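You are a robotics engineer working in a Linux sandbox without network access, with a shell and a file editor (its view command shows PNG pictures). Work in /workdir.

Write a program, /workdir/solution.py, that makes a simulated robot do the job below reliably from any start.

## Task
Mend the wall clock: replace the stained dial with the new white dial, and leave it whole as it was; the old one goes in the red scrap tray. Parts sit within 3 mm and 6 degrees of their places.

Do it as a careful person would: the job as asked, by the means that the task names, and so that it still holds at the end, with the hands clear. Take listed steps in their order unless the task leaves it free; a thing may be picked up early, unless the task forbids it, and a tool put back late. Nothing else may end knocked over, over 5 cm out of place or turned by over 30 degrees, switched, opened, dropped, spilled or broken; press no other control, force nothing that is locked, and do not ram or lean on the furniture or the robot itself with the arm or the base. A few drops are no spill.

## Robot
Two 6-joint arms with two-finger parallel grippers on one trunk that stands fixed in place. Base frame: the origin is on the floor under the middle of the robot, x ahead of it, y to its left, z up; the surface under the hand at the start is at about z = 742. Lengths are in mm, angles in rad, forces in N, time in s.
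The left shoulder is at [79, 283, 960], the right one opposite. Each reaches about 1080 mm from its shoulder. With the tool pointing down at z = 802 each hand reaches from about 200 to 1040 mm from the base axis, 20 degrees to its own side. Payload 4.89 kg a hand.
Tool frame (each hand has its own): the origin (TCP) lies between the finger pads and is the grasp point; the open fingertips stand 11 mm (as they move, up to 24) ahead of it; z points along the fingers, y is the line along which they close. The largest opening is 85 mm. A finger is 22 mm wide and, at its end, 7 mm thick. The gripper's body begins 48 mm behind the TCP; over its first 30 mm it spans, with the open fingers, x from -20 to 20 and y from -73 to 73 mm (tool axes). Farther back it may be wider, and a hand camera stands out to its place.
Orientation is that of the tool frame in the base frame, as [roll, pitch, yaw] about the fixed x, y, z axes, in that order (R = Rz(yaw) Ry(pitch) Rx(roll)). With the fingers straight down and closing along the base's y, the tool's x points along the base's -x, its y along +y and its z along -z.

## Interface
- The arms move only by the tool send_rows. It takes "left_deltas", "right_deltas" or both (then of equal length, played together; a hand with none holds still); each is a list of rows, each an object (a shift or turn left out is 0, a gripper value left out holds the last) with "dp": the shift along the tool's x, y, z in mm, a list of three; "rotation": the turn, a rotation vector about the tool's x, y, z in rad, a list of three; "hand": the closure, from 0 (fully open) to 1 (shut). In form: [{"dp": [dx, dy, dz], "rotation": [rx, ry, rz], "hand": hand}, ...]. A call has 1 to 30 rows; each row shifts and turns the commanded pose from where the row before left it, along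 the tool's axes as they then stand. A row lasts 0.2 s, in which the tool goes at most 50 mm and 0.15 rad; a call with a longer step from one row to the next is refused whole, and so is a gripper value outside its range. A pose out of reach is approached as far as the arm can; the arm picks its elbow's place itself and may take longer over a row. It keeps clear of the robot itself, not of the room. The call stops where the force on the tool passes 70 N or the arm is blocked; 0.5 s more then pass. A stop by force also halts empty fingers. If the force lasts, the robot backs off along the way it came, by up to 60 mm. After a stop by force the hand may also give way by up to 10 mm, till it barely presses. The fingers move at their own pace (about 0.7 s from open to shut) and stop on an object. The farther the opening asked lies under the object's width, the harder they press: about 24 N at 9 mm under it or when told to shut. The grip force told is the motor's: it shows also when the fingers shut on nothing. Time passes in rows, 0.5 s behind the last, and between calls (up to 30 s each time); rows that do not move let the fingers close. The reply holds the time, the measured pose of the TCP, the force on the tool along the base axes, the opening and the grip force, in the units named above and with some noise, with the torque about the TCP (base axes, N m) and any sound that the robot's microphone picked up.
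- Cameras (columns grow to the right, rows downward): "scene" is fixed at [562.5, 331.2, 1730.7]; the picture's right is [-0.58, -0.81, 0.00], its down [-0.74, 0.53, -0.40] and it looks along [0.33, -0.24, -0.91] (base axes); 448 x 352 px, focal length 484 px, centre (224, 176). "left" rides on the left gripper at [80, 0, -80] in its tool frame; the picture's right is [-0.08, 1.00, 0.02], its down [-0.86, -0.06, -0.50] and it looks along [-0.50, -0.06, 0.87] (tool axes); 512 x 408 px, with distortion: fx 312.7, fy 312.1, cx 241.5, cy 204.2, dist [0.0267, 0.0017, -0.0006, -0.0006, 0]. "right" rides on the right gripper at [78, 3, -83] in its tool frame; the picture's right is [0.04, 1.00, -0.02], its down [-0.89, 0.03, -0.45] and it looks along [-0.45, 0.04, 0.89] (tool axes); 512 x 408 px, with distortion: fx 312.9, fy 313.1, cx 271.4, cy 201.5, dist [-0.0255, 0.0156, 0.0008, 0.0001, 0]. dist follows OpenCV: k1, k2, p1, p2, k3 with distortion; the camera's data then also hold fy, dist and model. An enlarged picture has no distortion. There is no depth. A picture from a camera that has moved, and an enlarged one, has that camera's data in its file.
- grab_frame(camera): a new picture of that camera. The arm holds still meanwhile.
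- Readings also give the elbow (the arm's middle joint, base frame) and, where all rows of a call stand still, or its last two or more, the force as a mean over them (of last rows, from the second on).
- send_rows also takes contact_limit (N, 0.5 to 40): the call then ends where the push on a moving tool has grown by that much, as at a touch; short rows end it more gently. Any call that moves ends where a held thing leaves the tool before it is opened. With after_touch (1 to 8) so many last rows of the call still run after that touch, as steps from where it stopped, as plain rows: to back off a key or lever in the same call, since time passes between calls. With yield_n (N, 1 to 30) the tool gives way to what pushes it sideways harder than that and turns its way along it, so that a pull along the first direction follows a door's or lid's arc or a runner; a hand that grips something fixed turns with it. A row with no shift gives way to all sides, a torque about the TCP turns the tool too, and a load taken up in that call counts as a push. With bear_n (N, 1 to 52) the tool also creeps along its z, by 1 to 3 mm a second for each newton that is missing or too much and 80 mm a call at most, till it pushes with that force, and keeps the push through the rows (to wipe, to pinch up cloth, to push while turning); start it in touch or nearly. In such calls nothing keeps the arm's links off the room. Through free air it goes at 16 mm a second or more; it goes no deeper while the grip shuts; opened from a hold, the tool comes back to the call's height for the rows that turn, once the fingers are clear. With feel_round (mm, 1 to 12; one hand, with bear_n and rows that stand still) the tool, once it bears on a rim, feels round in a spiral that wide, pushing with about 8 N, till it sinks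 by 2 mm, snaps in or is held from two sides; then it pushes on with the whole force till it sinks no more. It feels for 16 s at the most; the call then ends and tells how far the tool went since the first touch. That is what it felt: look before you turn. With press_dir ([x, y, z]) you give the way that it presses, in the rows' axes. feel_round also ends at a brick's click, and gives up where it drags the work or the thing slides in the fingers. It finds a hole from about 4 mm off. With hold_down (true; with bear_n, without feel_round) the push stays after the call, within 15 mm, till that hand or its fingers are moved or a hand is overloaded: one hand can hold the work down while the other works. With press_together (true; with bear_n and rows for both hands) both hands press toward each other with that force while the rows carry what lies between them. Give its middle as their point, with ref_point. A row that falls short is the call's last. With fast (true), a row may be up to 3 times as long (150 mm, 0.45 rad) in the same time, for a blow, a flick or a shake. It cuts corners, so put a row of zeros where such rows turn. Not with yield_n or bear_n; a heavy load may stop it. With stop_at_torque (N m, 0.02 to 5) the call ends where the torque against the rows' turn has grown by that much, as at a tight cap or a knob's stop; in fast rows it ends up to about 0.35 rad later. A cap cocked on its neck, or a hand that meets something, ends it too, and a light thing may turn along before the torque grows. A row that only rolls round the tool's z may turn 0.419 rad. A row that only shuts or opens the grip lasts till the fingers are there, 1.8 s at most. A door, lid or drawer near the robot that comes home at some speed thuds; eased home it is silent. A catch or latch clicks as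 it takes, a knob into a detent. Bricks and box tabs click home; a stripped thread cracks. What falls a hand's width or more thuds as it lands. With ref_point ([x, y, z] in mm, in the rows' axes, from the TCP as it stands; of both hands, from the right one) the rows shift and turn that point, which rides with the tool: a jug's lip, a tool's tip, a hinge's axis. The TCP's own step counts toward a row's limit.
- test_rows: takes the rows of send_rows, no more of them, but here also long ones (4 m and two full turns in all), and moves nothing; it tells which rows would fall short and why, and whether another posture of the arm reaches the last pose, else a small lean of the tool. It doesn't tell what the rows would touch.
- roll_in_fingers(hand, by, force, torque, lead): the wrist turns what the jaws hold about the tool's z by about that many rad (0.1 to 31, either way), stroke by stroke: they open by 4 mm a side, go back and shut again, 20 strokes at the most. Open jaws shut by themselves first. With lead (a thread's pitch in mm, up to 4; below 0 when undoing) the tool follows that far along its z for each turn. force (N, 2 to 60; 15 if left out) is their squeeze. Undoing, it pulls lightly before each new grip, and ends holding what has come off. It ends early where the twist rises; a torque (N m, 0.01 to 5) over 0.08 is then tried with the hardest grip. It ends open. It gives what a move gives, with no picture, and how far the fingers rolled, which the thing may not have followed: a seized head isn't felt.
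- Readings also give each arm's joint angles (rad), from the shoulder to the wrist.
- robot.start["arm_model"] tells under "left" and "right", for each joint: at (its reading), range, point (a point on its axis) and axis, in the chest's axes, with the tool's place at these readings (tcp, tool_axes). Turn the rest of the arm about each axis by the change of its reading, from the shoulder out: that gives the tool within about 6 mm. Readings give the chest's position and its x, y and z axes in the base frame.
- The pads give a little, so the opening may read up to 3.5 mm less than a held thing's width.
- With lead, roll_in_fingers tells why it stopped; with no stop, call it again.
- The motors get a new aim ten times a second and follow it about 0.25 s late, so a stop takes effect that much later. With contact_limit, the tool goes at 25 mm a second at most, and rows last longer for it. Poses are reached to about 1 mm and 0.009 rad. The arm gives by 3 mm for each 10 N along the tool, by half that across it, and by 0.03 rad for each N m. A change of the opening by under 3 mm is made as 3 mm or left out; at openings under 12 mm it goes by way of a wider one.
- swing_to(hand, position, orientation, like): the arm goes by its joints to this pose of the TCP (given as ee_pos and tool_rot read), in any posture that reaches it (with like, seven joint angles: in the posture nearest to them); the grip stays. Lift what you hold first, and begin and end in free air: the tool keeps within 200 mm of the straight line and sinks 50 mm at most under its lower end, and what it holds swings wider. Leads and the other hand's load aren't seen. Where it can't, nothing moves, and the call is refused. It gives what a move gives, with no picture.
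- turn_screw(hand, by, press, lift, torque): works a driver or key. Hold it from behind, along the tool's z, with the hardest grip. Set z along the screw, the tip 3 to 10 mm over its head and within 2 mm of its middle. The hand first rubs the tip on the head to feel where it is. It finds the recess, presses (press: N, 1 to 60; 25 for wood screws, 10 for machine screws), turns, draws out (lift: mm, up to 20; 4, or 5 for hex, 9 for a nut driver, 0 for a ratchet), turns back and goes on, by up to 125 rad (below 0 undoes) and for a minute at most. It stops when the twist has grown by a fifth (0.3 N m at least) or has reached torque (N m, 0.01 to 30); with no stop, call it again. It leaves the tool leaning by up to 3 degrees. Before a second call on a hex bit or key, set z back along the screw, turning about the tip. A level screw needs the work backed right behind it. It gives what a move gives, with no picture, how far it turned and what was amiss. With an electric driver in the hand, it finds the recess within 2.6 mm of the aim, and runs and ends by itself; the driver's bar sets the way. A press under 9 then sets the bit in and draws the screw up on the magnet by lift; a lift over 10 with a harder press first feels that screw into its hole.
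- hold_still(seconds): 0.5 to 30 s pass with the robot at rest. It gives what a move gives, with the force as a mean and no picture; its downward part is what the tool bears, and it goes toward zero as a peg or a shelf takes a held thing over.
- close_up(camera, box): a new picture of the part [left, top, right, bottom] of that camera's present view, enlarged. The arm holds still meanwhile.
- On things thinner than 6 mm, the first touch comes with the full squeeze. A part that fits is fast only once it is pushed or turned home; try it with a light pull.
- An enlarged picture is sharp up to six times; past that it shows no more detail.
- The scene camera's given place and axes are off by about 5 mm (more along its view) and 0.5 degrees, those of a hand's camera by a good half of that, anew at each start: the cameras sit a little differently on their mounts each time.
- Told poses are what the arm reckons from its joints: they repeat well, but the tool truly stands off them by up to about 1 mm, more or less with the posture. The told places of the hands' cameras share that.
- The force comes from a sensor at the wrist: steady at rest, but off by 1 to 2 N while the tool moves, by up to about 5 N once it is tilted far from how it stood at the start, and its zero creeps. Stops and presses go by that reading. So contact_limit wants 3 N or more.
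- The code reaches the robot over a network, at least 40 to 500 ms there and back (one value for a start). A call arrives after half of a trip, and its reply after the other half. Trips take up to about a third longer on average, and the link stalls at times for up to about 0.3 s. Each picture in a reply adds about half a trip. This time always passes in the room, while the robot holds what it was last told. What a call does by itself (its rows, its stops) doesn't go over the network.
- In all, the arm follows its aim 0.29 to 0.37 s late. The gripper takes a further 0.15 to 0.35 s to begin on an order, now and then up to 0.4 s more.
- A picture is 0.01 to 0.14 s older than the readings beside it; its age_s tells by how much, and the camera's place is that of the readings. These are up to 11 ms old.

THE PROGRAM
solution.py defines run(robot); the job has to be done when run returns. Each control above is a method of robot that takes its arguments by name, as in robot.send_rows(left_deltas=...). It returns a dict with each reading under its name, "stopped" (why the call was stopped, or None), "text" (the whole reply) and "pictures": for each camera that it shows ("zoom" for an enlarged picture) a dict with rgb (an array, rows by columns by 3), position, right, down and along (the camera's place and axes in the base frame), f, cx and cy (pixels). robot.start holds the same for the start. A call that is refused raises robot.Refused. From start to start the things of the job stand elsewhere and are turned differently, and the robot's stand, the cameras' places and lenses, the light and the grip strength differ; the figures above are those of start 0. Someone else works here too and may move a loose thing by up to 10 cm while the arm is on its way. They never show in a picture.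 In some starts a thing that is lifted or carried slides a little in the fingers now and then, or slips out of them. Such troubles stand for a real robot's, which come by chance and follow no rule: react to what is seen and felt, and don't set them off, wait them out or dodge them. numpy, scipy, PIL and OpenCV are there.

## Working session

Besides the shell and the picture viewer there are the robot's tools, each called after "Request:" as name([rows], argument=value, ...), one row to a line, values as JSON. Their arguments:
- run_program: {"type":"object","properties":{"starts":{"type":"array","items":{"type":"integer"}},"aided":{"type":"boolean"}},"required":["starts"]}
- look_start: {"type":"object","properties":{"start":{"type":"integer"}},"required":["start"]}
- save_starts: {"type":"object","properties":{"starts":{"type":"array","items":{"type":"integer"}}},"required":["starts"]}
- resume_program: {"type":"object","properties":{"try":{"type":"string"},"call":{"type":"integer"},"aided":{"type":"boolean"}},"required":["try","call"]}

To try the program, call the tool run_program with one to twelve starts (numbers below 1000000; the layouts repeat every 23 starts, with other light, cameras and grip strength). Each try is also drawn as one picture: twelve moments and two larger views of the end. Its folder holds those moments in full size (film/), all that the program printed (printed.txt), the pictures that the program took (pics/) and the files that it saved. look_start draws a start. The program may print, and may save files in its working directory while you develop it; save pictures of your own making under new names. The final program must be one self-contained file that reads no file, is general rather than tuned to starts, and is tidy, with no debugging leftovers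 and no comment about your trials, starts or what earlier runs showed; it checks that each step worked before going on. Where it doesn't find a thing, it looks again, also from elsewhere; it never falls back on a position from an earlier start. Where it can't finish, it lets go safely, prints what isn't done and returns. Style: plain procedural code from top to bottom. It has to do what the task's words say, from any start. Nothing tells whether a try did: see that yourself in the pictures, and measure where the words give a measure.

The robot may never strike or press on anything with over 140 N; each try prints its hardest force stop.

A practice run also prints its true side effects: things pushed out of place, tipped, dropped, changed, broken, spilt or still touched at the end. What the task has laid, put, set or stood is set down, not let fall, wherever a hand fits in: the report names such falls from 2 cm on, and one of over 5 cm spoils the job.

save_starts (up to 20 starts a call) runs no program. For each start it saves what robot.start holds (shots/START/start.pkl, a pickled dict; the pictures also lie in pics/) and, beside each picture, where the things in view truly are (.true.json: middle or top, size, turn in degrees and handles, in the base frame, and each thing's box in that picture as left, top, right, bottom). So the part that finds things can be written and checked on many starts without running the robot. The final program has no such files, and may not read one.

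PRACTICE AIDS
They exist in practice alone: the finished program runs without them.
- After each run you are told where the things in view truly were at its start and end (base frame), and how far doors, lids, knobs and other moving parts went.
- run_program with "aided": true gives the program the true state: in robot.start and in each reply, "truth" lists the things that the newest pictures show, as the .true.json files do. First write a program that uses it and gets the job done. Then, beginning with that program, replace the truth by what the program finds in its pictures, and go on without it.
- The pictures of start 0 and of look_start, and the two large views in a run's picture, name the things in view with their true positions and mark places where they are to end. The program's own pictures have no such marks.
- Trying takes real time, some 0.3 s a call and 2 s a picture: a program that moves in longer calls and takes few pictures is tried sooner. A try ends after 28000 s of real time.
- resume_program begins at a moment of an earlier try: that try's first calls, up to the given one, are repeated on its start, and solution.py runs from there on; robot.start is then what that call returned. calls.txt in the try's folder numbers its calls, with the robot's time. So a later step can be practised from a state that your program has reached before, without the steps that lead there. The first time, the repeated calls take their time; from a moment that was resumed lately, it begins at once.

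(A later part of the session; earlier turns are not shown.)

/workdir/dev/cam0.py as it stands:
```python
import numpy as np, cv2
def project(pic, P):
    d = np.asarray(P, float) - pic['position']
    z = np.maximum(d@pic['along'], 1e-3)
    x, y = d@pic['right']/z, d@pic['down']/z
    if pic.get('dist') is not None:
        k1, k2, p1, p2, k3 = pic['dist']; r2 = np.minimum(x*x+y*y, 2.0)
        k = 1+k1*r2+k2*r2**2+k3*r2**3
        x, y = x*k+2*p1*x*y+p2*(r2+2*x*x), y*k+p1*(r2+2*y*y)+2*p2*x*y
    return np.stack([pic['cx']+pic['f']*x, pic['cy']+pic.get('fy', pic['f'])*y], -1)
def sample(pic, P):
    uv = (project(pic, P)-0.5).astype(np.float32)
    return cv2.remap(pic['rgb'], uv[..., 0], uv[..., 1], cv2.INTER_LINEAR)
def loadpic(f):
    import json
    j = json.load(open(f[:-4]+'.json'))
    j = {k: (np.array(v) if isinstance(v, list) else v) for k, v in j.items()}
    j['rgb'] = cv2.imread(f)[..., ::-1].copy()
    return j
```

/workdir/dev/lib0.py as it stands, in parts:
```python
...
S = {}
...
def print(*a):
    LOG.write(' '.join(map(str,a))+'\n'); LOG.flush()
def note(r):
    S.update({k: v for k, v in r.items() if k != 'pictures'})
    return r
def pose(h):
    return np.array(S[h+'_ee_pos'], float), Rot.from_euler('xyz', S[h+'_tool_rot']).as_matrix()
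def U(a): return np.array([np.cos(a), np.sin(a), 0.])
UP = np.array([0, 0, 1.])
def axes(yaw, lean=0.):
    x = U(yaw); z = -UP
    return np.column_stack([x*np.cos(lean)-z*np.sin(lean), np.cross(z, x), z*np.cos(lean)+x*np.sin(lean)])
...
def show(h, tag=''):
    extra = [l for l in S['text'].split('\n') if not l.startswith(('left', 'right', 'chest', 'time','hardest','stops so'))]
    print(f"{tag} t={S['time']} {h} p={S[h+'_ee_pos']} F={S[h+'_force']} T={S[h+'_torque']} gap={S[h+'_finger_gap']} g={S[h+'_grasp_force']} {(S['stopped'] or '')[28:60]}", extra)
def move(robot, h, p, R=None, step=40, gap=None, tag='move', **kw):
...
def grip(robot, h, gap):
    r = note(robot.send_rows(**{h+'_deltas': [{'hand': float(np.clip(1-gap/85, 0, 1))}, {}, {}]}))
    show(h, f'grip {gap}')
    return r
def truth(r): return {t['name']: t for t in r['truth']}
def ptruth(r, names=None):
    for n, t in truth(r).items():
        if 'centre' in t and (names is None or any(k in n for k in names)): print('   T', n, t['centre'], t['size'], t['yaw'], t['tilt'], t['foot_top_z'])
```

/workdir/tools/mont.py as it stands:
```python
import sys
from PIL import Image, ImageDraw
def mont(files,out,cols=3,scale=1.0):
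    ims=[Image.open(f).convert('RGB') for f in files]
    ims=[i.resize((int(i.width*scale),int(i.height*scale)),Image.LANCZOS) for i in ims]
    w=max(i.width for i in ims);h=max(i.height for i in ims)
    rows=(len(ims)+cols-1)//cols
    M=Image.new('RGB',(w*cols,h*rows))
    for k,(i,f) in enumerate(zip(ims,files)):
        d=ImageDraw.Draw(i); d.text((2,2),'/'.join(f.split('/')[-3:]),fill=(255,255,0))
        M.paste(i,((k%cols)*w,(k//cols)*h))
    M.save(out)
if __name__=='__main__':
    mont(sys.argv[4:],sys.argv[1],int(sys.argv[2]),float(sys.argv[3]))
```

Request:
run_program(starts=[0,4], aided=true)

```text
start 0: the program ran to its end; ended at 136 s after 68 calls; force stops 0; side effects: none; picture: runs/005_start0/film.png
truly, at the start (base frame, mm): clock case middle [869.0, 41.0, 775.0], turned -99.0 degrees; white dial middle [885.0, -181.0, 750.0], turned 91.0 degrees; hour hand middle [852.0, 30.0, 784.0], turned 171.0 degrees; minute hand middle [878.0, 40.0, 794.0], turned -99.0 degrees; brass hand cap middle [854.0, 44.0, 808.0], turned -99.0 degrees; cream bezel middle [854.0, 44.0, 786.0], turned -99.0 degrees; stained dial middle [859.0, 43.0, 784.0], turned -99.0 degrees; scrap top [914.0, 304.0, 746.0], turned -104.0 degrees; red scrap tray middle [914.0, 304.0, 755.0], turned -104.0 degrees; green paint sample middle [648.0, -467.0, 761.0], turned -127.0 degrees
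truly, at the end (base frame, mm): clock case middle [869.0, 41.0, 775.0], turned -99.0 degrees; white dial middle [890.0, -174.0, 750.0], turned 96.0 degrees; hour hand middle [852.0, 30.0, 784.0], turned 171.0 degrees; minute hand middle [878.0, 40.0, 794.0], turned -99.0 degrees; brass hand cap middle [854.0, 44.0, 808.0], turned -99.0 degrees; cream bezel middle [854.0, 44.0, 786.0], turned -99.0 degrees; stained dial middle [859.0, 43.0, 784.0], turned -99.0 degrees; scrap top [914.0, 304.0, 746.0], turned -104.0 degrees; fern stamp middle [794.0, -415.0, 754.0], turned -44.0 degrees; leaflet middle [1146.0, 133.0, 874.0], turned -84.0 degrees; red scrap tray middle [914.0, 304.0, 755.0], turned -104.0 degrees

start 4: the program ran to its end; ended at 140 s after 68 calls; force stops 0; side effects: none; picture: runs/005_start4/film.png
truly, at the start (base frame, mm): clock case middle [856.0, 131.0, 772.0], turned -82.0 degrees; white dial middle [905.0, -155.0, 747.0], turned 100.0 degrees; hour hand middle [843.0, 115.0, 781.0], turned -172.0 degrees; minute hand middle [864.0, 132.0, 792.0], turned -82.0 degrees; brass hand cap middle [841.0, 129.0, 806.0], turned -82.0 degrees; cream bezel middle [841.0, 129.0, 783.0], turned -82.0 degrees; stained dial middle [845.0, 129.0, 781.0], turned -82.0 degrees; scrap top [909.0, 462.0, 743.0], turned -98.0 degrees
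truly, at the end (base frame, mm): clock case middle [856.0, 131.0, 772.0], turned -82.0 degrees; white dial middle [902.0, -150.0, 747.0], turned 97.0 degrees; hour hand middle [843.0, 115.0, 781.0], turned -172.0 degrees; minute hand middle [864.0, 132.0, 792.0], turned -82.0 degrees; brass hand cap middle [841.0, 129.0, 806.0], turned -82.0 degrees; cream bezel middle [841.0, 129.0, 783.0], turned -82.0 degrees; stained dial middle [845.0, 129.0, 781.0], turned -82.0 degrees; scrap top [909.0, 462.0, 743.0], turned -98.0 degrees; pink knob pack middle [1032.0, -315.0, 756.0], turned -91.0 degrees; green paint sample middle [749.0, -346.0, 760.0], turned -74.0 degrees
truly, parts that move: brown carton left top flap turns from 90 (shut) to 0 (open) degrees: 0 at the start, 0 to 0 on the way, 0 at the end
```

```bash
cd /workdir; for r in runs/005* runs/006*; do grep -v -E '^#|grip' $r/log.txt; done | cut -c1-170
```

```text
move ->[ 871.59 -117.01  764.  ] t=7.5 right p=[871.4, -117.2, 768.4] F=[0.1, -0.2, 1.3] T=[0.02, 0.0, 0.01] gap=13.9 g=0.0 d): the force on the tool change ["stopped in 
base t=12.7 right p=[871.7, -117.0, 769.4] F=[-0.5, -0.1, 1.6] T=[-0.27, -0.13, -0.02] gap=4.4 g=20.5  []
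held t=18.1 right p=[871.8, -117.2, 808.4] F=[0.2, 0.6, -0.6] T=[-0.01, 0.05, -0.01] gap=2.7 g=18.4  []
   T white dial [887.0, -177.0, 777.0] [136.0, 146.0, 17.0] 93.0 12 [751.0, 803.0]
   T white dial [887.0, -177.0, 777.0] [136.0, 146.0, 17.0] 93.0 12 [751.0, 803.0]
held10 t=28.9 right p=[871.8, -117.2, 808.4] F=[0.0, 0.4, -0.7] T=[0.03, 0.02, 0.0] gap=2.7 g=19.2  []
   T white dial [887.0, -177.0, 777.0] [136.0, 146.0, 17.0] 93.0 12 [750.0, 803.0]
move ->[ 874.48 -114.78  764.  ] t=40.4 right p=[874.3, -114.6, 768.5] F=[0.5, 0.6, 2.1] T=[-0.09, 0.06, 0.01] gap=13.9 g=0.1 d): the force on the tool change ["stopped i
base t=46.2 right p=[874.4, -114.8, 772.3] F=[0.1, 1.0, 1.4] T=[-0.3, -0.01, 0.0] gap=3.6 g=19.3  []
held t=51.6 right p=[874.2, -115.1, 811.8] F=[0.5, 0.5, -0.6] T=[-0.02, 0.07, -0.01] gap=2.0 g=18.5  []
   T white dial [888.0, -175.0, 777.0] [136.0, 146.0, 17.0] 95.0 12 [752.0, 802.0]
   T white dial [888.0, -175.0, 777.0] [136.0, 146.0, 17.0] 95.0 12 [752.0, 802.0]
held10 t=62.4 right p=[874.2, -115.1, 811.8] F=[0.7, 0.3, -0.5] T=[0.02, 0.11, -0.01] gap=2.0 g=17.8  []
   T white dial [888.0, -175.0, 777.0] [136.0, 146.0, 17.0] 95.0 12 [751.0, 802.0]
move ->[ 868.69 -115.66  766.19] t=74.6 right p=[868.3, -115.3, 770.4] F=[0.6, 1.7, 1.0] T=[-0.22, 0.04, -0.05] gap=13.9 g=0.2 d): the force on the tool change ["stopped 
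base t=80.0 right p=[868.7, -115.4, 771.4] F=[0.4, 2.2, 1.4] T=[-0.47, -0.02, -0.03] gap=4.1 g=19.9  []
held t=85.4 right p=[868.7, -115.0, 810.4] F=[0.0, 0.7, -1.8] T=[-0.02, -0.02, -0.03] gap=2.0 g=18.5  []
   T white dial [888.0, -174.0, 778.0] [136.0, 146.0, 17.0] 95.0 11 [755.0, 801.0]
   T white dial [888.0, -174.0, 778.0] [136.0, 146.0, 17.0] 95.0 11 [755.0, 801.0]
held10 t=96.2 right p=[868.7, -115.0, 810.4] F=[0.1, 0.4, -1.7] T=[0.01, -0.01, -0.02] gap=2.4 g=18.7  []
   T white dial [888.0, -174.0, 778.0] [136.0, 146.0, 17.0] 95.0 11 [755.0, 801.0]
move ->[ 869.23 -113.54  764.  ] t=108.6 right p=[869.1, -113.5, 768.4] F=[0.5, 0.4, 1.5] T=[-0.04, 0.06, 0.01] gap=13.9 g=0.1 d): the force on the tool change ["stopped 
base t=113.8 right p=[869.0, -113.6, 768.9] F=[-0.3, 0.5, 2.2] T=[-0.4, -0.06, -0.06] gap=5.3 g=21.5  []
held t=119.2 right p=[869.0, -113.6, 808.7] F=[0.3, 0.5, -0.5] T=[0.0, 0.06, 0.01] gap=3.6 g=19.6  []
   T white dial [889.0, -172.0, 778.0] [136.0, 146.0, 17.0] 96.0 12 [752.0, 803.0]
   T white dial [889.0, -172.0, 778.0] [136.0, 146.0, 17.0] 96.0 12 [752.0, 803.0]
held10 t=129.9 right p=[869.0, -113.6, 808.7] F=[0.3, 0.5, -0.2] T=[-0.01, 0.07, 0.0] gap=3.6 g=19.7  []
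   T white dial [889.0, -172.0, 778.0] [136.0, 146.0, 17.0] 96.0 12 [752.0, 804.0]
move ->[889.62 -89.23 760.  ] t=6.8 right p=[890.2, -89.4, 765.7] F=[-0.1, -0.3, 1.1] T=[0.03, -0.02, 0.01] gap=14.4 g=0.0 ): the force on the tool changed ["stopped in r
base t=12.2 right p=[890.4, -89.7, 767.9] F=[0.0, -0.2, 3.1] T=[-0.38, -0.14, 0.01] gap=4.4 g=38.6  []
held t=17.7 right p=[890.5, -89.3, 806.2] F=[0.4, 0.2, -0.7] T=[0.0, 0.03, -0.03] gap=2.8 g=36.5  []
   T white dial [902.0, -151.0, 774.0] [139.0, 148.0, 17.0] 97.0 12 [749.0, 798.0]
   T white dial [902.0, -151.0, 774.0] [139.0, 148.0, 17.0] 97.0 12 [749.0, 798.0]
held10 t=28.7 right p=[890.5, -89.3, 806.1] F=[0.3, 0.4, -0.5] T=[-0.02, 0.04, -0.03] gap=2.8 g=36.4  []
   T white dial [902.0, -151.0, 773.0] [139.0, 148.0, 17.0] 97.0 12 [748.0, 798.0]
move ->[887.64 -89.5  760.  ] t=41.1 right p=[887.8, -89.2, 766.0] F=[0.1, -0.1, 1.4] T=[0.0, 0.04, 0.01] gap=14.0 g=0.1 ): the force on the tool changed ["stopped in row
base t=47.3 right p=[887.9, -89.6, 770.3] F=[0.2, -0.4, 1.9] T=[-0.27, -0.11, 0.03] gap=3.2 g=36.9  []
held t=52.8 right p=[887.8, -89.4, 809.2] F=[0.2, 0.5, -0.8] T=[-0.04, 0.03, -0.04] gap=2.0 g=35.6  []
   T white dial [901.0, -151.0, 774.0] [139.0, 148.0, 17.0] 96.0 11 [750.0, 798.0]
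   T white dial [901.0, -151.0, 774.0] [139.0, 148.0, 17.0] 96.0 11 [750.0, 798.0]
held10 t=63.8 right p=[887.8, -89.5, 809.2] F=[0.1, 0.4, -0.7] T=[-0.03, 0.01, -0.03] gap=2.0 g=35.7  []
   T white dial [901.0, -151.0, 774.0] [139.0, 148.0, 17.0] 96.0 11 [750.0, 798.0]
move ->[879.81 -89.74 762.19] t=75.9 right p=[879.3, -89.6, 768.1] F=[-0.1, -0.6, 1.0] T=[0.07, 0.05, 0.04] gap=14.0 g=0.0 ): the force on the tool changed ["stopped in r
base t=81.5 right p=[879.7, -89.5, 770.2] F=[0.1, -0.8, 3.1] T=[-0.34, -0.13, 0.07] gap=3.6 g=37.1  []
held t=87.0 right p=[879.9, -89.9, 808.1] F=[-0.2, -0.6, -0.1] T=[0.11, 0.0, 0.03] gap=2.4 g=35.9  []
   T white dial [901.0, -149.0, 775.0] [139.0, 148.0, 17.0] 96.0 11 [752.0, 798.0]
   T white dial [901.0, -149.0, 775.0] [139.0, 148.0, 17.0] 96.0 11 [752.0, 798.0]
held10 t=98.0 right p=[879.9, -89.9, 808.1] F=[-0.2, -0.5, 0.2] T=[0.1, 0.0, 0.02] gap=2.4 g=35.8  []
   T white dial [901.0, -149.0, 775.0] [139.0, 148.0, 17.0] 96.0 11 [751.0, 798.0]
move ->[880.29 -88.52 760.  ] t=110.3 right p=[880.4, -88.8, 765.9] F=[-0.1, -0.2, 1.5] T=[0.04, -0.02, 0.0] gap=14.0 g=0.0 ): the force on the tool changed ["stopped in 
base t=115.9 right p=[880.8, -88.9, 768.4] F=[-0.3, -1.1, 3.6] T=[-0.35, -0.19, -0.1] gap=5.2 g=39.5  []
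held t=121.7 right p=[879.7, -88.9, 806.1] F=[-0.2, 0.1, -0.5] T=[0.01, -0.03, -0.03] gap=3.6 g=37.1  []
   T white dial [901.0, -148.0, 775.0] [139.0, 148.0, 17.0] 97.0 11 [749.0, 800.0]
   T white dial [901.0, -148.0, 775.0] [139.0, 148.0, 17.0] 97.0 11 [749.0, 800.0]
held10 t=132.6 right p=[879.7, -88.9, 806.1] F=[-0.2, -0.3, -0.7] T=[0.07, -0.01, -0.04] gap=3.6 g=37.8  []
   T white dial [901.0, -148.0, 774.0] [139.0, 148.0, 17.0] 97.0 11 [749.0, 800.0]grep: runs/006*/log.txt: No such file or directory
```

```bash
cd /workdir; cat > dev/e3.py <<'E'
def run(robot):
    note(robot.start); T = truth(robot.start)
    W=T['white dial']
    h='right' if W['centre'][1]<100 else 'left'
    B=np.array([60,-420 if h=='right' else 420,0])
    z0,zt=W['foot_top_z']; Rr=W['size'][0]/2-4.3
    for lean,clear,roll,yo in ((0,1.5,0.195,0),(0.5,1.0,0.195,2.4),(0.8,1.0,0.195,2.4)):
        c=np.array(W['centre'])-U(np.radians(W['yaw']+90))*5; c[2]=0
        yaw=np.arctan2(*(c-B)[1::-1])+np.pi
        if yo and abs(S[h+'_joint angles'][-1])<1: move(robot,h,pose(h)[0]+[-30,0,50],axes(yaw+yo/2),tag='#')
        yaw+=yo
        R=axes(yaw,lean); out=axes(yaw)[:,1]
        if out@(c-B)>1: out=-out
        R=Rot.from_rotvec(np.cross(UP,out)*roll).as_matrix()@R
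        tip=c+out*Rr+[0,0,z0+3.3+9*abs(np.sin(lean))]
        g=tip-R[:,2]*23.7
        move(robot,h,g+[0,0,40],R,gap=14,tag='#')
        print(S[h+'_joint angles'])
        move(robot,h,g+[0,0,6],R,step=8,tag='#')
        move(robot,h,g-[0,0,5],R,step=0.7,contact_limit=3)
        move(robot,h,pose(h)[0]+[0,0,clear],R,step=1,tag='#')
        grip(robot,h,0)
        note(robot.hold_still(seconds=1)); show(h,'base')
        move(robot,h,pose(h)[0]+[0,0,40],R,step=4,tag='#')
        note(robot.hold_still(seconds=1)); show(h,'held')
        ptruth(robot.close_up(camera=h,box=[200,200,330,304]),['white'])
        ptruth(robot.grab_frame(camera=h),['xx'])
        move(robot,h,pose(h)[0]-[0,0,39],R,step=4,tag='#')
        grip(robot,h,14)
        move(robot,h,pose(h)[0]+[0,0,60],R,step=10,tag='#')
        W=truth(robot.grab_frame(camera=h))['white dial']
E
cat dev/lib0.py dev/cam0.py dev/e3.py > solution.py
```

```text
(no output)
```

Request:
run_program(starts=[0], aided=true)

```text
start 0: the program ran to its end; ended at 70 s after 43 calls; force stops 0; side effects: none; picture: runs/006_start0/film.png
truly, at the start (base frame, mm): clock case middle [869.0, 41.0, 775.0], turned -99.0 degrees; white dial middle [885.0, -181.0, 750.0], turned 91.0 degrees; hour hand middle [852.0, 30.0, 784.0], turned 171.0 degrees; minute hand middle [878.0, 40.0, 794.0], turned -99.0 degrees; brass hand cap middle [854.0, 44.0, 808.0], turned -99.0 degrees; cream bezel middle [854.0, 44.0, 786.0], turned -99.0 degrees; stained dial middle [859.0, 43.0, 784.0], turned -99.0 degrees; scrap top [914.0, 304.0, 746.0], turned -104.0 degrees; red scrap tray middle [914.0, 304.0, 755.0], turned -104.0 degrees; green paint sample middle [648.0, -467.0, 761.0], turned -127.0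 degrees
truly, at the end (base frame, mm): clock case middle [869.0, 41.0, 775.0], turned -99.0 degrees; white dial middle [883.0, -175.0, 750.0], turned 102.0 degrees; hour hand middle [852.0, 30.0, 784.0], turned 171.0 degrees; minute hand middle [878.0, 40.0, 794.0], turned -99.0 degrees; brass hand cap middle [854.0, 44.0, 808.0], turned -99.0 degrees; cream bezel middle [854.0, 44.0, 786.0], turned -99.0 degrees; stained dial middle [859.0, 43.0, 784.0], turned -99.0 degrees; scrap top [914.0, 304.0, 746.0], turned -104.0 degrees; fern stamp middle [794.0, -415.0, 754.0], turned -44.0 degrees; pink knob pack middle [887.0, -472.0, 759.0], turned -80.0 degrees; red scrap tray middle [914.0, 304.0, 755.0], turned -104.0 degrees
```

```bash
cd /workdir; r=$(ls -d runs/* | tail -1); echo $r; grep -v -E '^#|grip' $r/log.txt | cut -c1-170; python3 tools/mont.py tmp/a.png 3 0.9 $(ls $r/pics/*.png | tail -n +4)
```

```text
runs/006_start0
[0.258, 1.119, 0.0, 0.707, 1.827, 1.766, -0.023]
move ->[ 871.1  -115.29  763.55] t=8.0 right p=[871.6, -115.7, 767.2] F=[-0.7, 0.3, 1.3] T=[-0.06, -0.06, 0.0] gap=13.9 g=0.1 d): the force on the tool change ["stopped i
base t=12.4 right p=[871.8, -115.7, 768.1] F=[-0.1, 1.1, 0.2] T=[-0.1, -0.03, 0.01] gap=2.7 g=18.5  []
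held t=16.7 right p=[871.8, -116.0, 808.1] F=[-0.8, 0.7, -1.0] T=[-0.02, -0.09, -0.01] gap=2.7 g=19.0  []
   T white dial [889.0, -181.0, 790.0] [136.0, 146.0, 17.0] 94.0 0 [781.0, 799.0]
[0.098, 0.85, 0.0, 1.494, 2.873, 1.684, -2.567]
move ->[ 853.68 -235.26  765.02] t=33.3 right p=[853.3, -235.9, 769.2] F=[0.0, 2.2, 0.0] T=[-0.28, -0.11, -0.15] gap=13.9 g=0.1 d): the force on the tool change ["stopped
base t=37.5 right p=[853.5, -236.0, 770.3] F=[0.0, 2.3, -1.0] T=[-0.25, -0.06, -0.16] gap=2.0 g=17.9  []
held t=41.8 right p=[853.2, -236.0, 809.9] F=[-0.9, 2.3, -1.8] T=[-0.34, -0.17, -0.17] gap=2.0 g=18.1  []
   T white dial [886.0, -179.0, 790.0] [136.0, 146.0, 17.0] 97.0 1 [780.0, 799.0]
[0.162, 0.925, 0.0, 1.571, 3.269, 1.885, -2.562]
move ->[ 847.08 -230.84  762.96] t=54.6 right p=[847.5, -230.4, 767.6] F=[-0.8, 3.1, -0.5] T=[-0.36, -0.29, -0.3] gap=13.9 g=0.2 d): the force on the tool change ["stoppe
base t=59.0 right p=[847.4, -230.4, 768.6] F=[-0.8, 3.7, -1.0] T=[-0.44, -0.19, -0.35] gap=3.6 g=20.6  []
held t=63.3 right p=[847.5, -230.6, 808.3] F=[-0.6, 3.4, -2.1] T=[-0.4, -0.17, -0.33] gap=3.6 g=20.0  []
   T white dial [882.0, -175.0, 791.0] [136.0, 146.0, 17.0] 103.0 1 [781.0, 802.0]
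```

View /workdir/tmp/a.png

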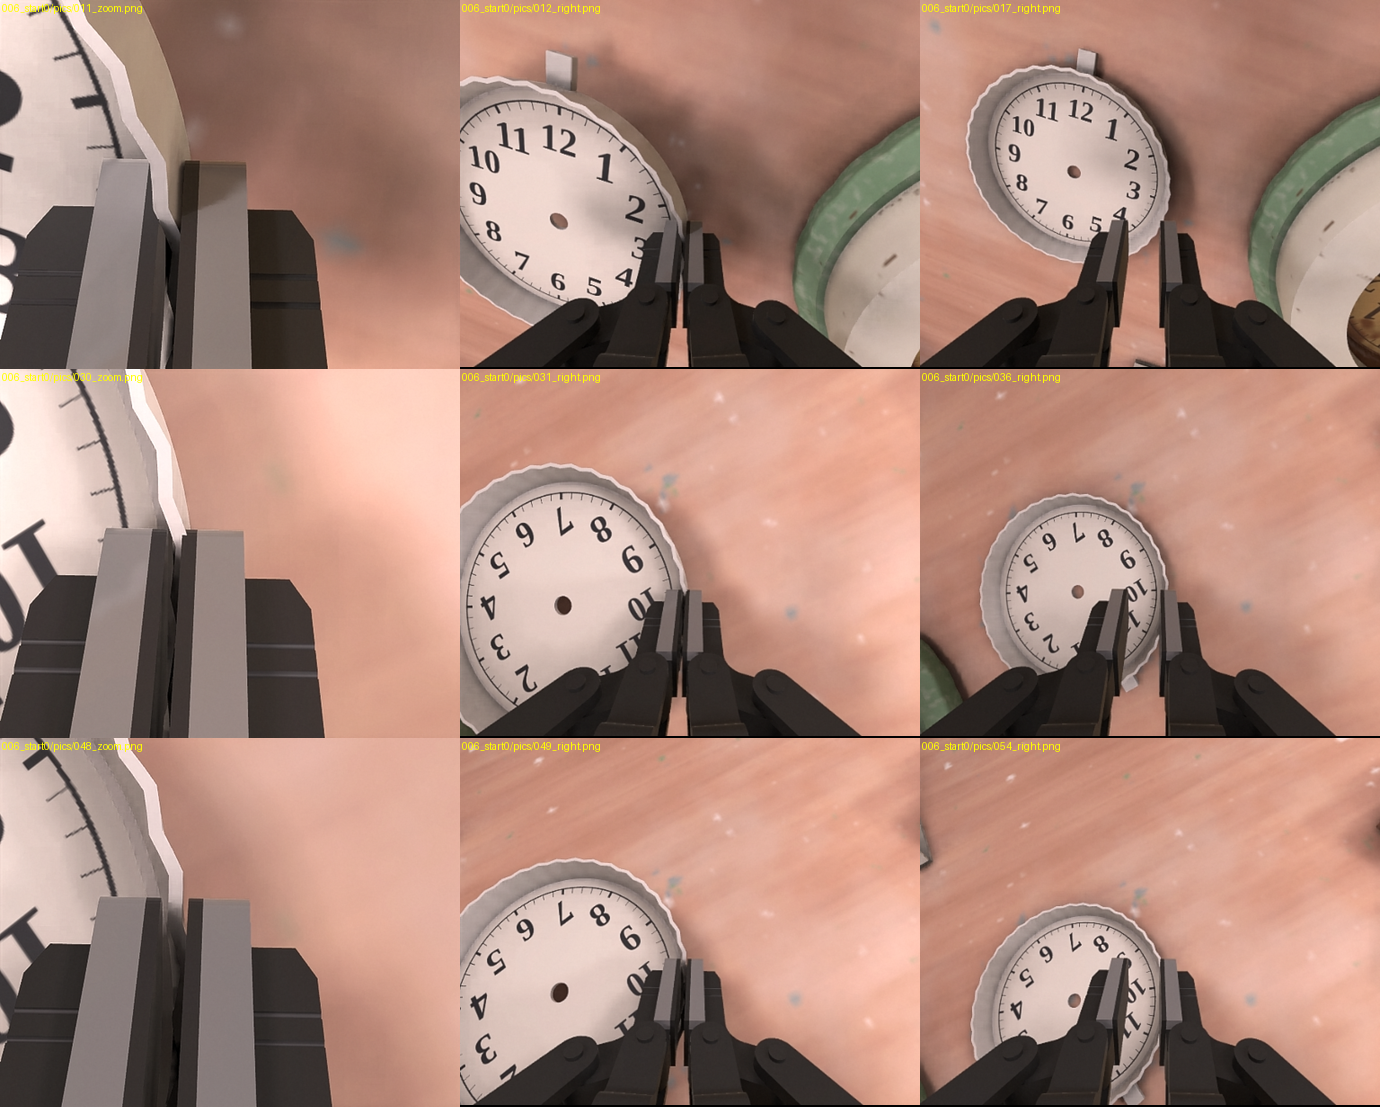

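```bash
cd /workdir
cat > dev/e4.py <<'E'
VIEWS=[]
def snap(robot,h,tag,P=None,half=None):
    if P is None:
        r=robot.grab_frame(camera=h); pic=r['pictures'][h]; S['last']=pic
    else:
        pic=S['last']
        u,v=project(pic,P); w=half*pic['f']/((P-pic['position'])@pic['along'])
        r=robot.close_up(camera=h,box=[float(max(0,u-w*1.25)),float(max(0,v-w)),float(min(511,u+w*1.25)),float(min(407,v+w))]); pic=r['pictures']['zoom']
    VIEWS.append(dict(pic,tag=tag,tool=pose(h),gap=S[h+'_finger_gap'],truth=r['truth'],zoom=P is not None))
def run(robot):
    note(robot.hold_still(seconds=0.5))
    h='left'
    move(robot,'right',[560,-250,1000],axes(np.pi))
    for tag,c,half,up in (('case',[852,48,775],None,110),('minute',[670,110,750],28,50),('hour',[670,30,750],28,50),('cap',[689,180,750],18,50),('old',[898,305,750],None,70)):
        c=np.array(c,float)
        for yaw,lean,dz in ((np.pi,0,0),(np.pi/2,0,10),(0.5,0.5,0),(np.pi/2,-0.4,20),(np.pi,-0.5,20),(4.6,0,40)):
            if tag=='old' and lean<0: continue
            R=axes(yaw,lean)
            move(robot,h,c-R[:,2]*(up+dz)+R[:,0]*(up-40)*0.3+UP*(15 if lean<0 else 0),R)
            note(robot.hold_still(seconds=0.5))
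            snap(robot,h,tag)
            if half: snap(robot,h,tag,c,half)
            if tag=='case':
                snap(robot,h,'post',c+[0,0,20],25)
                if yaw!=np.pi: snap(robot,h,'pins',c+U(-0.14)*95,40)
        move(robot,h,c*[1,1,0]+[-30,0,880],axes(np.pi))
    move(robot,h,[640,110,800],axes(np.pi))
    for g in (85,40,0):
        grip(robot,h,g)
        move(robot,h,[625,110,775])
        move(robot,h,[625,110,740],step=1.2,contact_limit=3,tag='touch')
        move(robot,h,[625,110,800])
        snap(robot,h,'fingers')
    pickle.dump(VIEWS,open('views.pkl','wb'))
E
cat dev/lib0.py dev/cam0.py dev/e4.py > solution.py; tail -3 runs/004_start0/calls.txt
```

```text
120 158.3 s close_up
121 158.4 s grab_frame
122 158.5 s close_up
```

Request:
resume_program(try="runs/004_start0", call=122, aided=true)

```text
start 0: the program ran to its end; ended at 314 s after 135 calls; force stops 0; side effects: none; picture: runs/007_start0/film.png
truly, at the start (base frame, mm): clock case middle [869.0, 41.0, 775.0], turned -99.0 degrees; white dial middle [885.0, -181.0, 750.0], turned 91.0 degrees; hour hand middle [852.0, 30.0, 784.0], turned 171.0 degrees; minute hand middle [878.0, 40.0, 794.0], turned -99.0 degrees; brass hand cap middle [854.0, 44.0, 808.0], turned -99.0 degrees; cream bezel middle [854.0, 44.0, 786.0], turned -99.0 degrees; stained dial middle [859.0, 43.0, 784.0], turned -99.0 degrees; scrap top [914.0, 304.0, 746.0], turned -104.0 degrees; red scrap tray middle [914.0, 304.0, 755.0], turned -104.0 degrees; green paint sample middle [648.0, -467.0, 761.0], turned -127.0 degrees
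truly, at the end (base frame, mm): clock case middle [867.0, 46.0, 775.0], turned -98.0 degrees; white dial middle [885.0, -181.0, 750.0], turned 91.0 degrees; hour hand middle [668.0, 16.0, 747.0], turned 170.0 degrees; minute hand middle [745.0, 157.0, 747.0], turned -86.0 degrees; brass hand cap middle [689.0, 180.0, 750.0], turned -99.0 degrees; cream bezel middle [699.0, 329.0, 759.0], turned -100.0 degrees; stained dial middle [903.0, 304.0, 754.0], turned -101.0 degrees; scrap top [909.0, 304.0, 746.0], turned -104.0 degrees; green paint sample middle [648.0, -467.0, 761.0], turned -127.0 degrees; red scrap tray middle [909.0, 304.0, 755.0], turned -104.0 degrees; fern stamp middle [794.0, -415.0, 754.0], turned -44.0 degrees; blue paint sample middle [655.0, -545.0, 761.0], turned -51.0 degrees
```

```bash
cd /workdir; r=runs/007_start0; grep -E "touch|\['|\[\"" $r/log.txt | cut -c1-200; python3 - <<'E'
import pickle,cv2,numpy as np
V=pickle.load(open('runs/007_start0/views.pkl','rb'))
last=None
for i,v in enumerate(V):
    m=[(t['centre'],t['yaw']) for t in v['truth'] if t['name']=='minute hand']
    if m and m!=last: print(i,v['tag'],v['tool'][0],m); last=m
print(len(V),' '.join(f"{i}:{v['tag']}{'z'*v['zoom']}" for i,v in enumerate(V)))
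sel=[i for i,v in enumerate(V) if (v['zoom'] and v['tag'] in('minute','hour','cap','pins')) or v['tag']=='case']+[len(V)-3]
ims=[cv2.putText(cv2.resize(V[i]['rgb'],(320,255),interpolation=cv2.INTER_AREA),str(i),(2,14),0,0.5,(255,255,0)) for i in sel][:30]
cv2.imwrite('tmp/a.png',np.vstack([np.hstack(ims[i:i+6]) for i in range(0,30,6)])[...,::-1])
E
```

```text
touch ->[625 110 740] t=298.4 left p=[624.5, 109.7, 752.7] F=[0.2, -0.1, 0.0] T=[0.0, 0.02, 0.01] gap=85.2 g=0.0 ): the force on the tool changed ["stopped in row 21 (left hand): the force on the tool
touch ->[625 110 740] t=305.4 left p=[624.9, 109.6, 763.9] F=[0.6, 0.2, -0.2] T=[0.0, 0.09, 0.01] gap=40.0 g=0.0 ): the force on the tool changed ["stopped in row 12 (left hand): the force on the tool
touch ->[625 110 740] t=312.3 left p=[624.8, 110.9, 765.7] F=[0.6, 0.4, 0.2] T=[-0.05, 0.05, 0.01] gap=0.0 g=18.0 ): the force on the tool changed ["stopped in row 11 (left hand): the force on the too
0 case [831.6  48.  884.9] [([693.0, 108.0, 747.0], -93.0)]
16 minute [667.8 110.5 799.6] [([745.0, 157.0, 747.0], -86.0)]
59 0:case 1:postz 2:case 3:postz 4:pinsz 5:case 6:postz 7:pinsz 8:case 9:postz 10:pinsz 11:case 12:postz 13:case 14:postz 15:pinsz 16:minute 17:minutez 18:minute 19:minutez 20:minute 21:minutez 22:minute 23:minutez 24:minute 25:minutez 26:minute 27:minutez 28:hour 29:hourz 30:hour 31:hourz 32:hour 33:hourz 34:hour 35:hourz 36:hour 37:hourz 38:hour 39:hourz 40:cap 41:capz 42:cap 43:capz 44:cap 45:capz 46:cap 47:capz 48:cap 49:capz 50:cap 51:capz 52:old 53:old 54:old 55:old 56:fingers 57:fingers 58:fingersTraceback (most recent call last):
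  File "<stdin>", line 10, in <module>
    return _nx.concatenate(arrs, 0, dtype=dtype, casting=casting)
           ~~~~~~~~~~~~~~~^^^^^^^^^^^^^^^^^^^^^^^^^^^^^^^^^^^^^^^
ValueError: all the input array dimensions except for the concatenation axis must match exactly, but along dimension 1, the array at index 0 has size 1920 and the array at index 4 has size 1600
```

View /workdir/tmp/a.png

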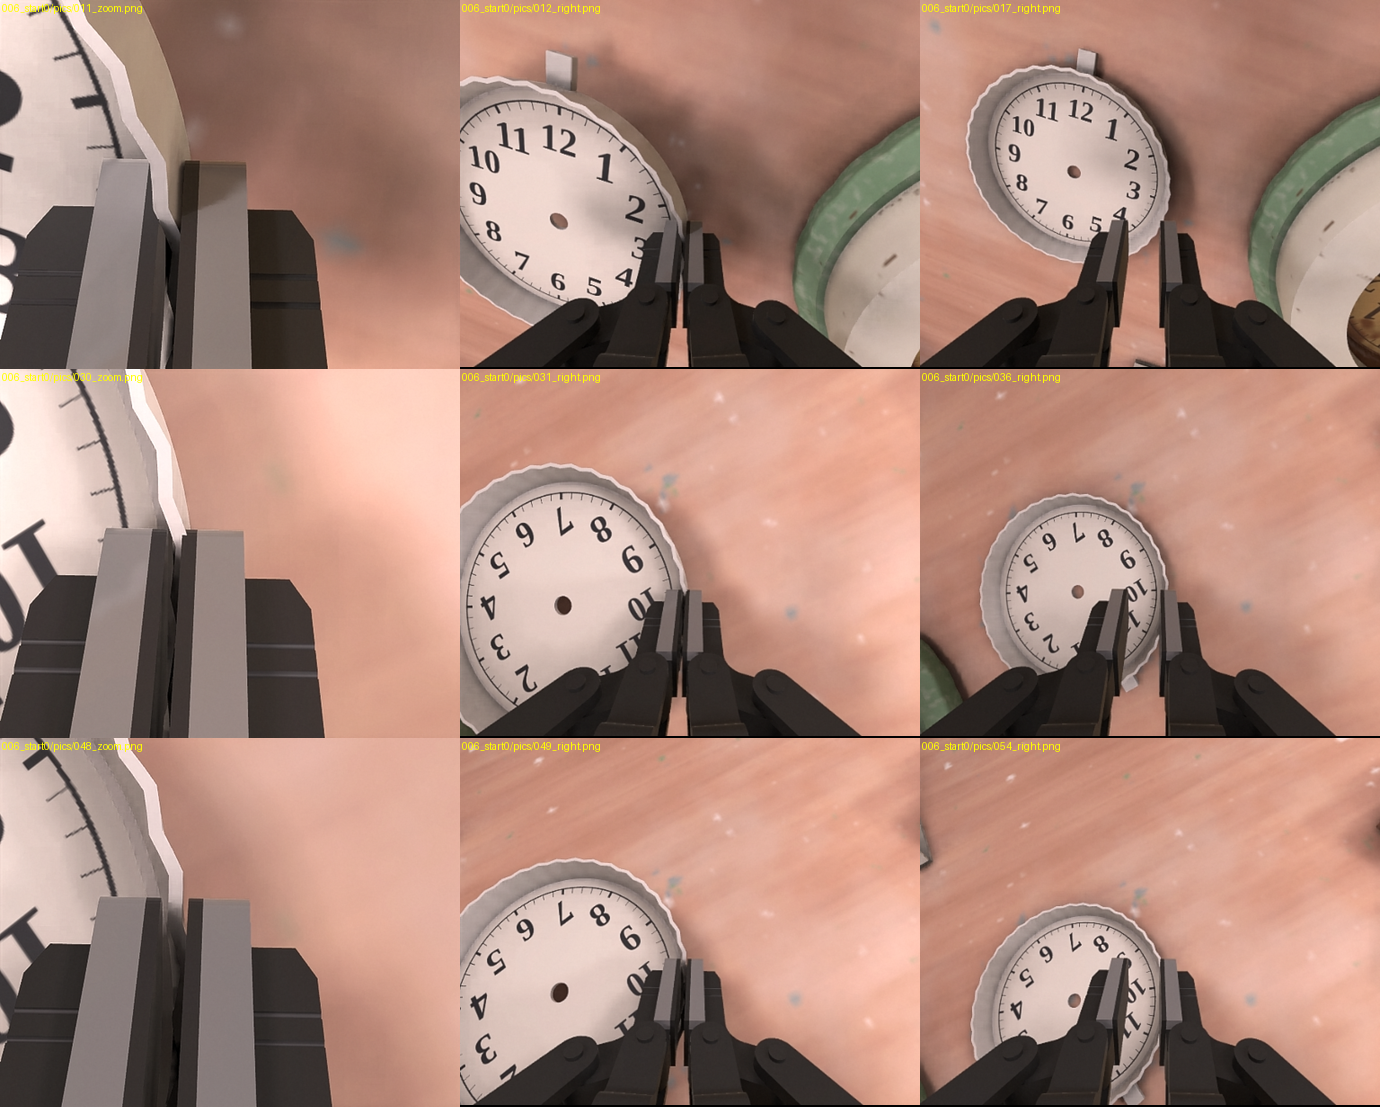

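```bash
cd /workdir; cat > tools/tile.py <<'E'
import cv2,numpy as np
def tile(ims,cols,size=None,labels=None,out='/workdir/tmp/a.png'):
    if size is None: size=ims[0].shape[1::-1]
    ims=[cv2.resize(np.ascontiguousarray(i),size,interpolation=cv2.INTER_AREA) for i in ims]
    for k,i in enumerate(ims):
        if labels: cv2.putText(i,str(labels[k]),(2,13),0,0.45,(0,0,0),3); cv2.putText(i,str(labels[k]),(2,13),0,0.45,(255,255,0))
    while len(ims)%cols: ims.append(ims[0]*0)
    cv2.imwrite(out,np.vstack([np.hstack(ims[i:i+cols]) for i in range(0,len(ims),cols)])[...,::-1])
E
rm tmp/a.png; python3 - <<'E'
import pickle,sys; sys.path.insert(0,'tools')
from tile import *
V=pickle.load(open('runs/007_start0/views.pkl','rb'))
sel=[0,5,8,4,7,9,16,29,31,33,35,37,41,45,49]
tile([V[i]['rgb'] for i in sel],5,(350,279),sel)
E
```

```text
(no output)
```

View /workdir/tmp/a.png

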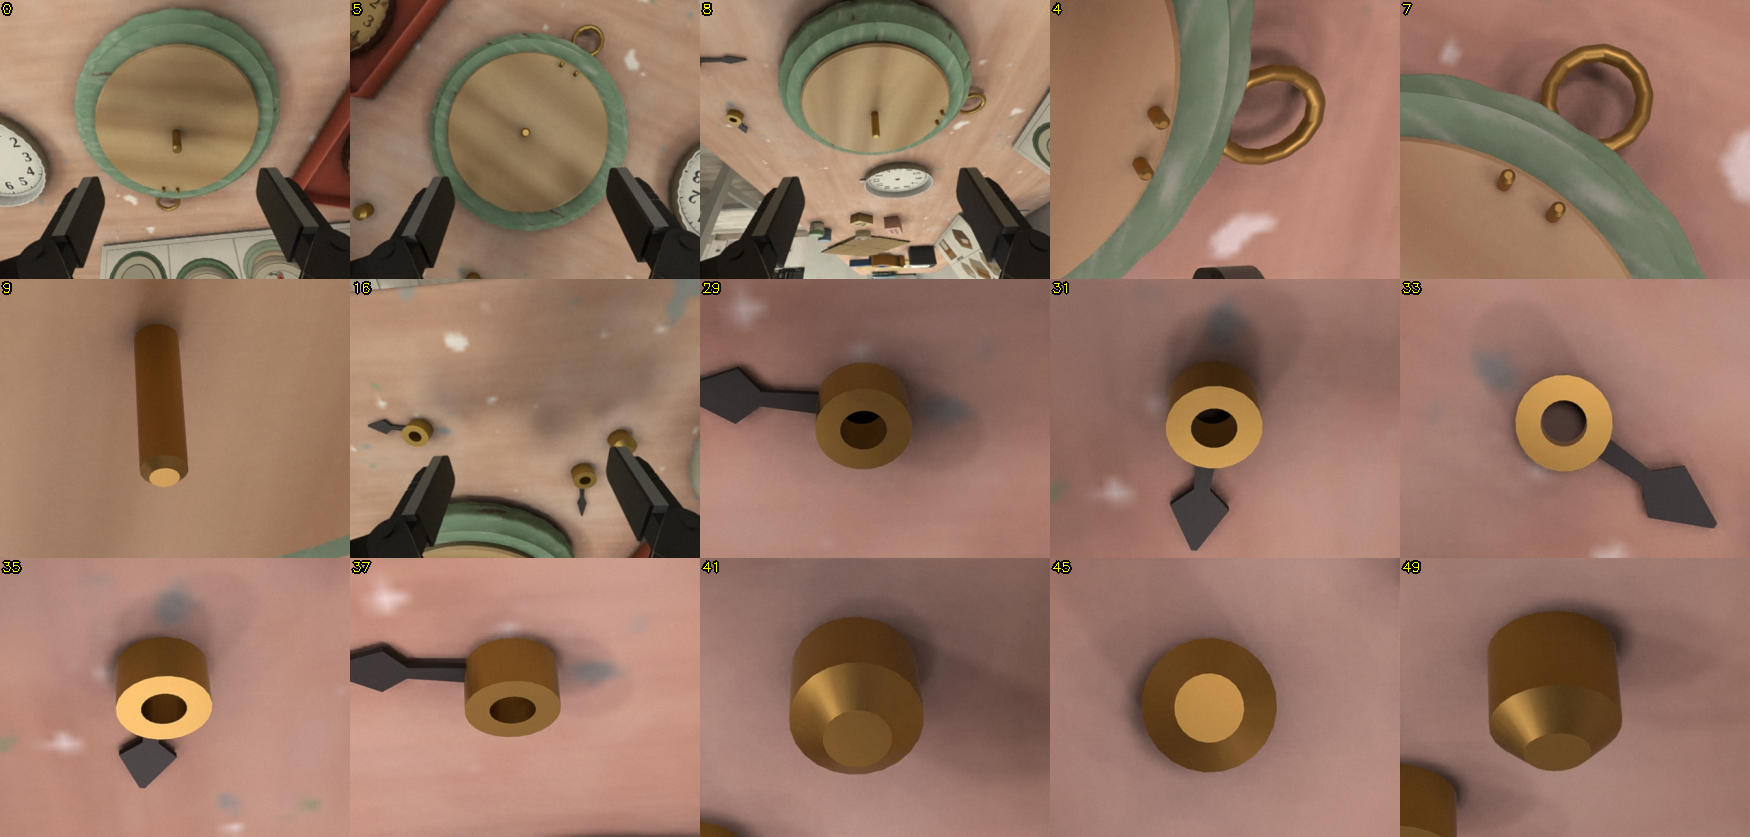

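```bash
cd /workdir; mkdir -p src
cat > dev/geo.py <<'E'
import pickle,sys,json,glob; sys.path[:0]=['tools','dev']
from tile import *
from cam0 import loadpic
from scipy.spatial.transform import Rotation as Rot
np.set_printoptions(precision=2,suppress=True,linewidth=200)
def proj(v,P,cam):
    A=np.column_stack([v['right'],v['down'],v['along']]); at=v['position']+A@cam[:3]; A=A@Rot.from_rotvec(cam[3:]/1000).as_matrix()
    q=(P-at)@A; x,y=q[:,0]/q[:,2],q[:,1]/q[:,2]
    if v.get('dist') is not None:
        k1,k2,p1,p2,k3=v['dist']; r2=x*x+y*y;k=1+k1*r2+k2*r2**2
        x,y=x*k+2*p1*x*y+p2*(r2+2*x*x),y*k+p1*(r2+2*y*y)+2*p2*x*y
    return np.stack([v['cx']+v['f']*x-.5,v['cy']+v.get('fy',v['f'])*y-.5],-1)
def circ(c,r,z,n=60):
    a=np.linspace(0,2*np.pi,n,endpoint=False); u=np.stack([np.cos(a),np.sin(a),0*a],1)
    return np.array([c[0],c[1],z])+r*u, np.stack([-u[:,1],u[:,0],0*a],1)
def seg(a,b,n=8):
    a,b=np.array(a,float),np.array(b,float);t=(np.arange(n)+1)/(n+1)
    return a+t[:,None]*(b-a), np.tile((b-a)/np.linalg.norm(b-a),(n,1))
def hits(v,uv,nrm,w,ridge):
    if 'sm' not in v: v['sm']=cv2.GaussianBlur(v['rgb'].astype(np.float32),(0,0),0.7)
    t=np.arange(-w-2,w+2.01,.5); tg=np.stack([-nrm[:,1],nrm[:,0]],1)
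    pr=0
    for o in(-1.5,0,1.5):
        q=(uv[:,None]+t[None,:,None]*nrm[:,None]+o*tg[:,None]).astype(np.float32)
        pr=pr+cv2.remap(v['sm'],q[...,0],q[...,1],cv2.INTER_CUBIC,borderMode=cv2.BORDER_REPLICATE)/3
    e=np.linalg.norm(pr[:,4:-2]-pr[:,2:-4],axis=2); g=pr.sum(2); rd=g[:,6:]+g[:,:-6]-2*g[:,3:-3]
    e=np.where(ridge[:,None],rd,e); t=t[3:-3]
    pk=(e[:,1:-1]>e[:,:-2])&(e[:,1:-1]>=e[:,2:])&(e[:,1:-1]>2.5)
    sc=pk*np.sqrt(np.maximum(e[:,1:-1],0))*np.exp(-(t[1:-1]/w)**2*1.5); k=sc.argmax(1)+1;i=np.arange(len(k))
    a,b,c=e[i,k-1],e[i,k],e[i,k+1]
    return t[k]+.25*(a-c)/np.minimum(a-2*b+c,-1e-6),sc.max(1)>0
def gfit(views,model,par,fixed=(),ws=(10,8,6,4,3,2,2)):
    """model(p,v)->list of (name,P,T,mode) ; mode: '', 'near','far','ridge'"""
    names=[k for k in par if k not in fixed]; x0=np.array([par[k] for k in names],float); x=x0.copy()
    def ev(x,v):
        p=dict(par,**dict(zip(names,x))); L=model(p,v); cam=np.array([p['c%d'%i] for i in range(6)])
        P=np.vstack([l[1] for l in L]); return L,P,cam
    for w in ws:
        D=[]
        for v in views:
            L,P,cam=ev(x,v); T=np.vstack([l[2] for l in L]); mode=np.concatenate([[l[3]]*len(l[1]) for l in L]); nm=np.concatenate([[l[0]]*len(l[1]) for l in L])
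            uv=proj(v,P,cam); d=proj(v,P+.01*T,cam)-uv; d/=np.linalg.norm(d,axis=1)[:,None]; n=np.stack([d[:,1],-d[:,0]],1)
            e=v['position']-P; e/=np.linalg.norm(e,axis=1)[:,None]; fc=(np.cross(T,[0,0,1])*e).sum(1)
            H,W=v['rgb'].shape[:2]
            ok=(uv[:,0]>3)&(uv[:,0]<W-4)&(uv[:,1]>3)&(uv[:,1]<H-4)&~((mode=='near')&(fc<.12))&~((mode=='far')&(fc>-.12))
            off,g=hits(v,uv,n,w*(1 if v.get('zoom') else .6)+.5,mode=='ridge'); ok&=g
            D.append((ok,uv+off[:,None]*n,n,nm)); v['uv']=uv[ok]
        def res(x): return np.concatenate([((proj(v,*ev(x,v)[1:])-t)*n).sum(1)[ok] for v,(ok,t,n,_) in zip(views,D)])
        r=res(x); J=np.stack([(res(x+1e-3*e)-r)/1e-3 for e in np.eye(len(x))],1); dx=np.zeros(len(x))
        for it in range(8):
            wt=1/(1+((r+J@dx)/(w/5))**2)**2
            Hh=J.T@(J*wt[:,None])+np.eye(len(x))*.05
            dx=-np.linalg.solve(Hh,J.T@(wt*r)+.05*(x-x0))
        x+=dx
    r=res(x); nm=np.concatenate([d[3][d[0]] for d in D]); sd=np.sqrt(np.diag(np.linalg.inv(Hh)))*.4
    print(' '.join(f'{k}={a:.2f}'+(f'({s:.1f})' if s>.1 else '') for k,a,s in zip(names,x,sd)))
    print('  med|r|',' '.join(f'{k}:{np.median(abs(r[nm==k])):.2f}' for k in dict.fromkeys(nm)))
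    return dict(par,**dict(zip(names,x)))
def overlay(v):
    im=cv2.resize(v['rgb'],None,fx=2,fy=2)
    for u in v['uv']: cv2.circle(im,tuple(np.round((u*2+.5)*16).astype(int).tolist()),28,(0,255,255),-1,cv2.LINE_AA,4)
    return im
def rz(a): return Rot.from_euler('z',a,degrees=True).as_matrix()
E
cat > dev/g1.py <<'E'
from geo import *
V=pickle.load(open('runs/007_start0/views.pkl','rb'))
par=dict({'c%d'%i:0 for i in range(6)},hx=669.8,hy=30,hr=9.4,hi=4.7,hz=752.4,hb=742,kx=689.3,ky=180,kr=8.4,kt=4.2,kz=757.6,ks=753.4,kb=742,
  px=852,py=48,pr=2.6,pz=808,qr=4.2,qz=806,dz=775.4,ox=898,oy=305,orr=56,oz=749,oh=5.2)
def model(p,v):
    t=v['tag']
    if t=='hour': c=p['hx'],p['hy']; return [('hub',*circ(c,p['hr'],p['hz']),''),('hole',*circ(c,p['hi'],p['hz']),''),('hb',*circ(c,p['hr'],p['hb']),'near')]
    if t=='cap': c=p['kx'],p['ky']; return [('ksh',*circ(c,p['kr'],p['ks']),''),('ktop',*circ(c,p['kt'],p['kz']),''),('kb',*circ(c,p['kr'],p['kb']),'near')]
    if t=='post': c=p['px'],p['py']; return [('ptop',*circ(c,p['pr'],p['pz']),''),('psh',*circ(c,p['qr'],p['qz']),'near'),('pb',*circ(c,p['qr'],p['dz']),'near')]
views=[v for v in V if v['zoom'] and v['tag'] in('hour','cap','post')]
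# rough start from hand-marked centres
from scipy.optimize import least_squares
marks={29:(863-700,430-279),31:(1214-1050,427-279),33:(1564-1400,423-279),35:(164,708-558),37:(512-350,709-558),41:(857-700,738-558),45:(1209-1050,708-558),49:(1557-1400,751-558),9:(165,477-279)}
def r0(x):
    return np.concatenate([proj(V[i],{'hour':x[6:9],'cap':x[9:12],'post':np.array([852,48,808.])}[V[i]['tag']][None],x[:6])[0]-np.array(m)*512/350 for i,m in marks.items()]+[x[3:6]/3])
s=least_squares(r0,np.r_[np.zeros(6),670,30,752,689,180,757.]); print(s.x,s.fun)
par.update({'c%d'%i:s.x[i] for i in range(6)}); par.update(dict(zip(('hx','hy','hz','kx','ky','kz'),s.x[6:])))
p=gfit(views,model,par)
pickle.dump(p,open('tmp/p1.pkl','wb'))
tile([overlay(v)[100:716,200:824] for v in views],6,(290,286))
E
PYTHONPATH=dev python3 dev/g1.py
```

```text
Traceback (most recent call last):
  File "/workdir/dev/g1.py", line 1, in <module>
    from geo import *
  File "/workdir/dev/geo.py", line 2, in <module>
    from tile import *
  File "/workdir/tools/tile.py", line 1, in <module>
    import cv2,numpy as np
ModuleNotFoundError: No module named 'cv2'
```

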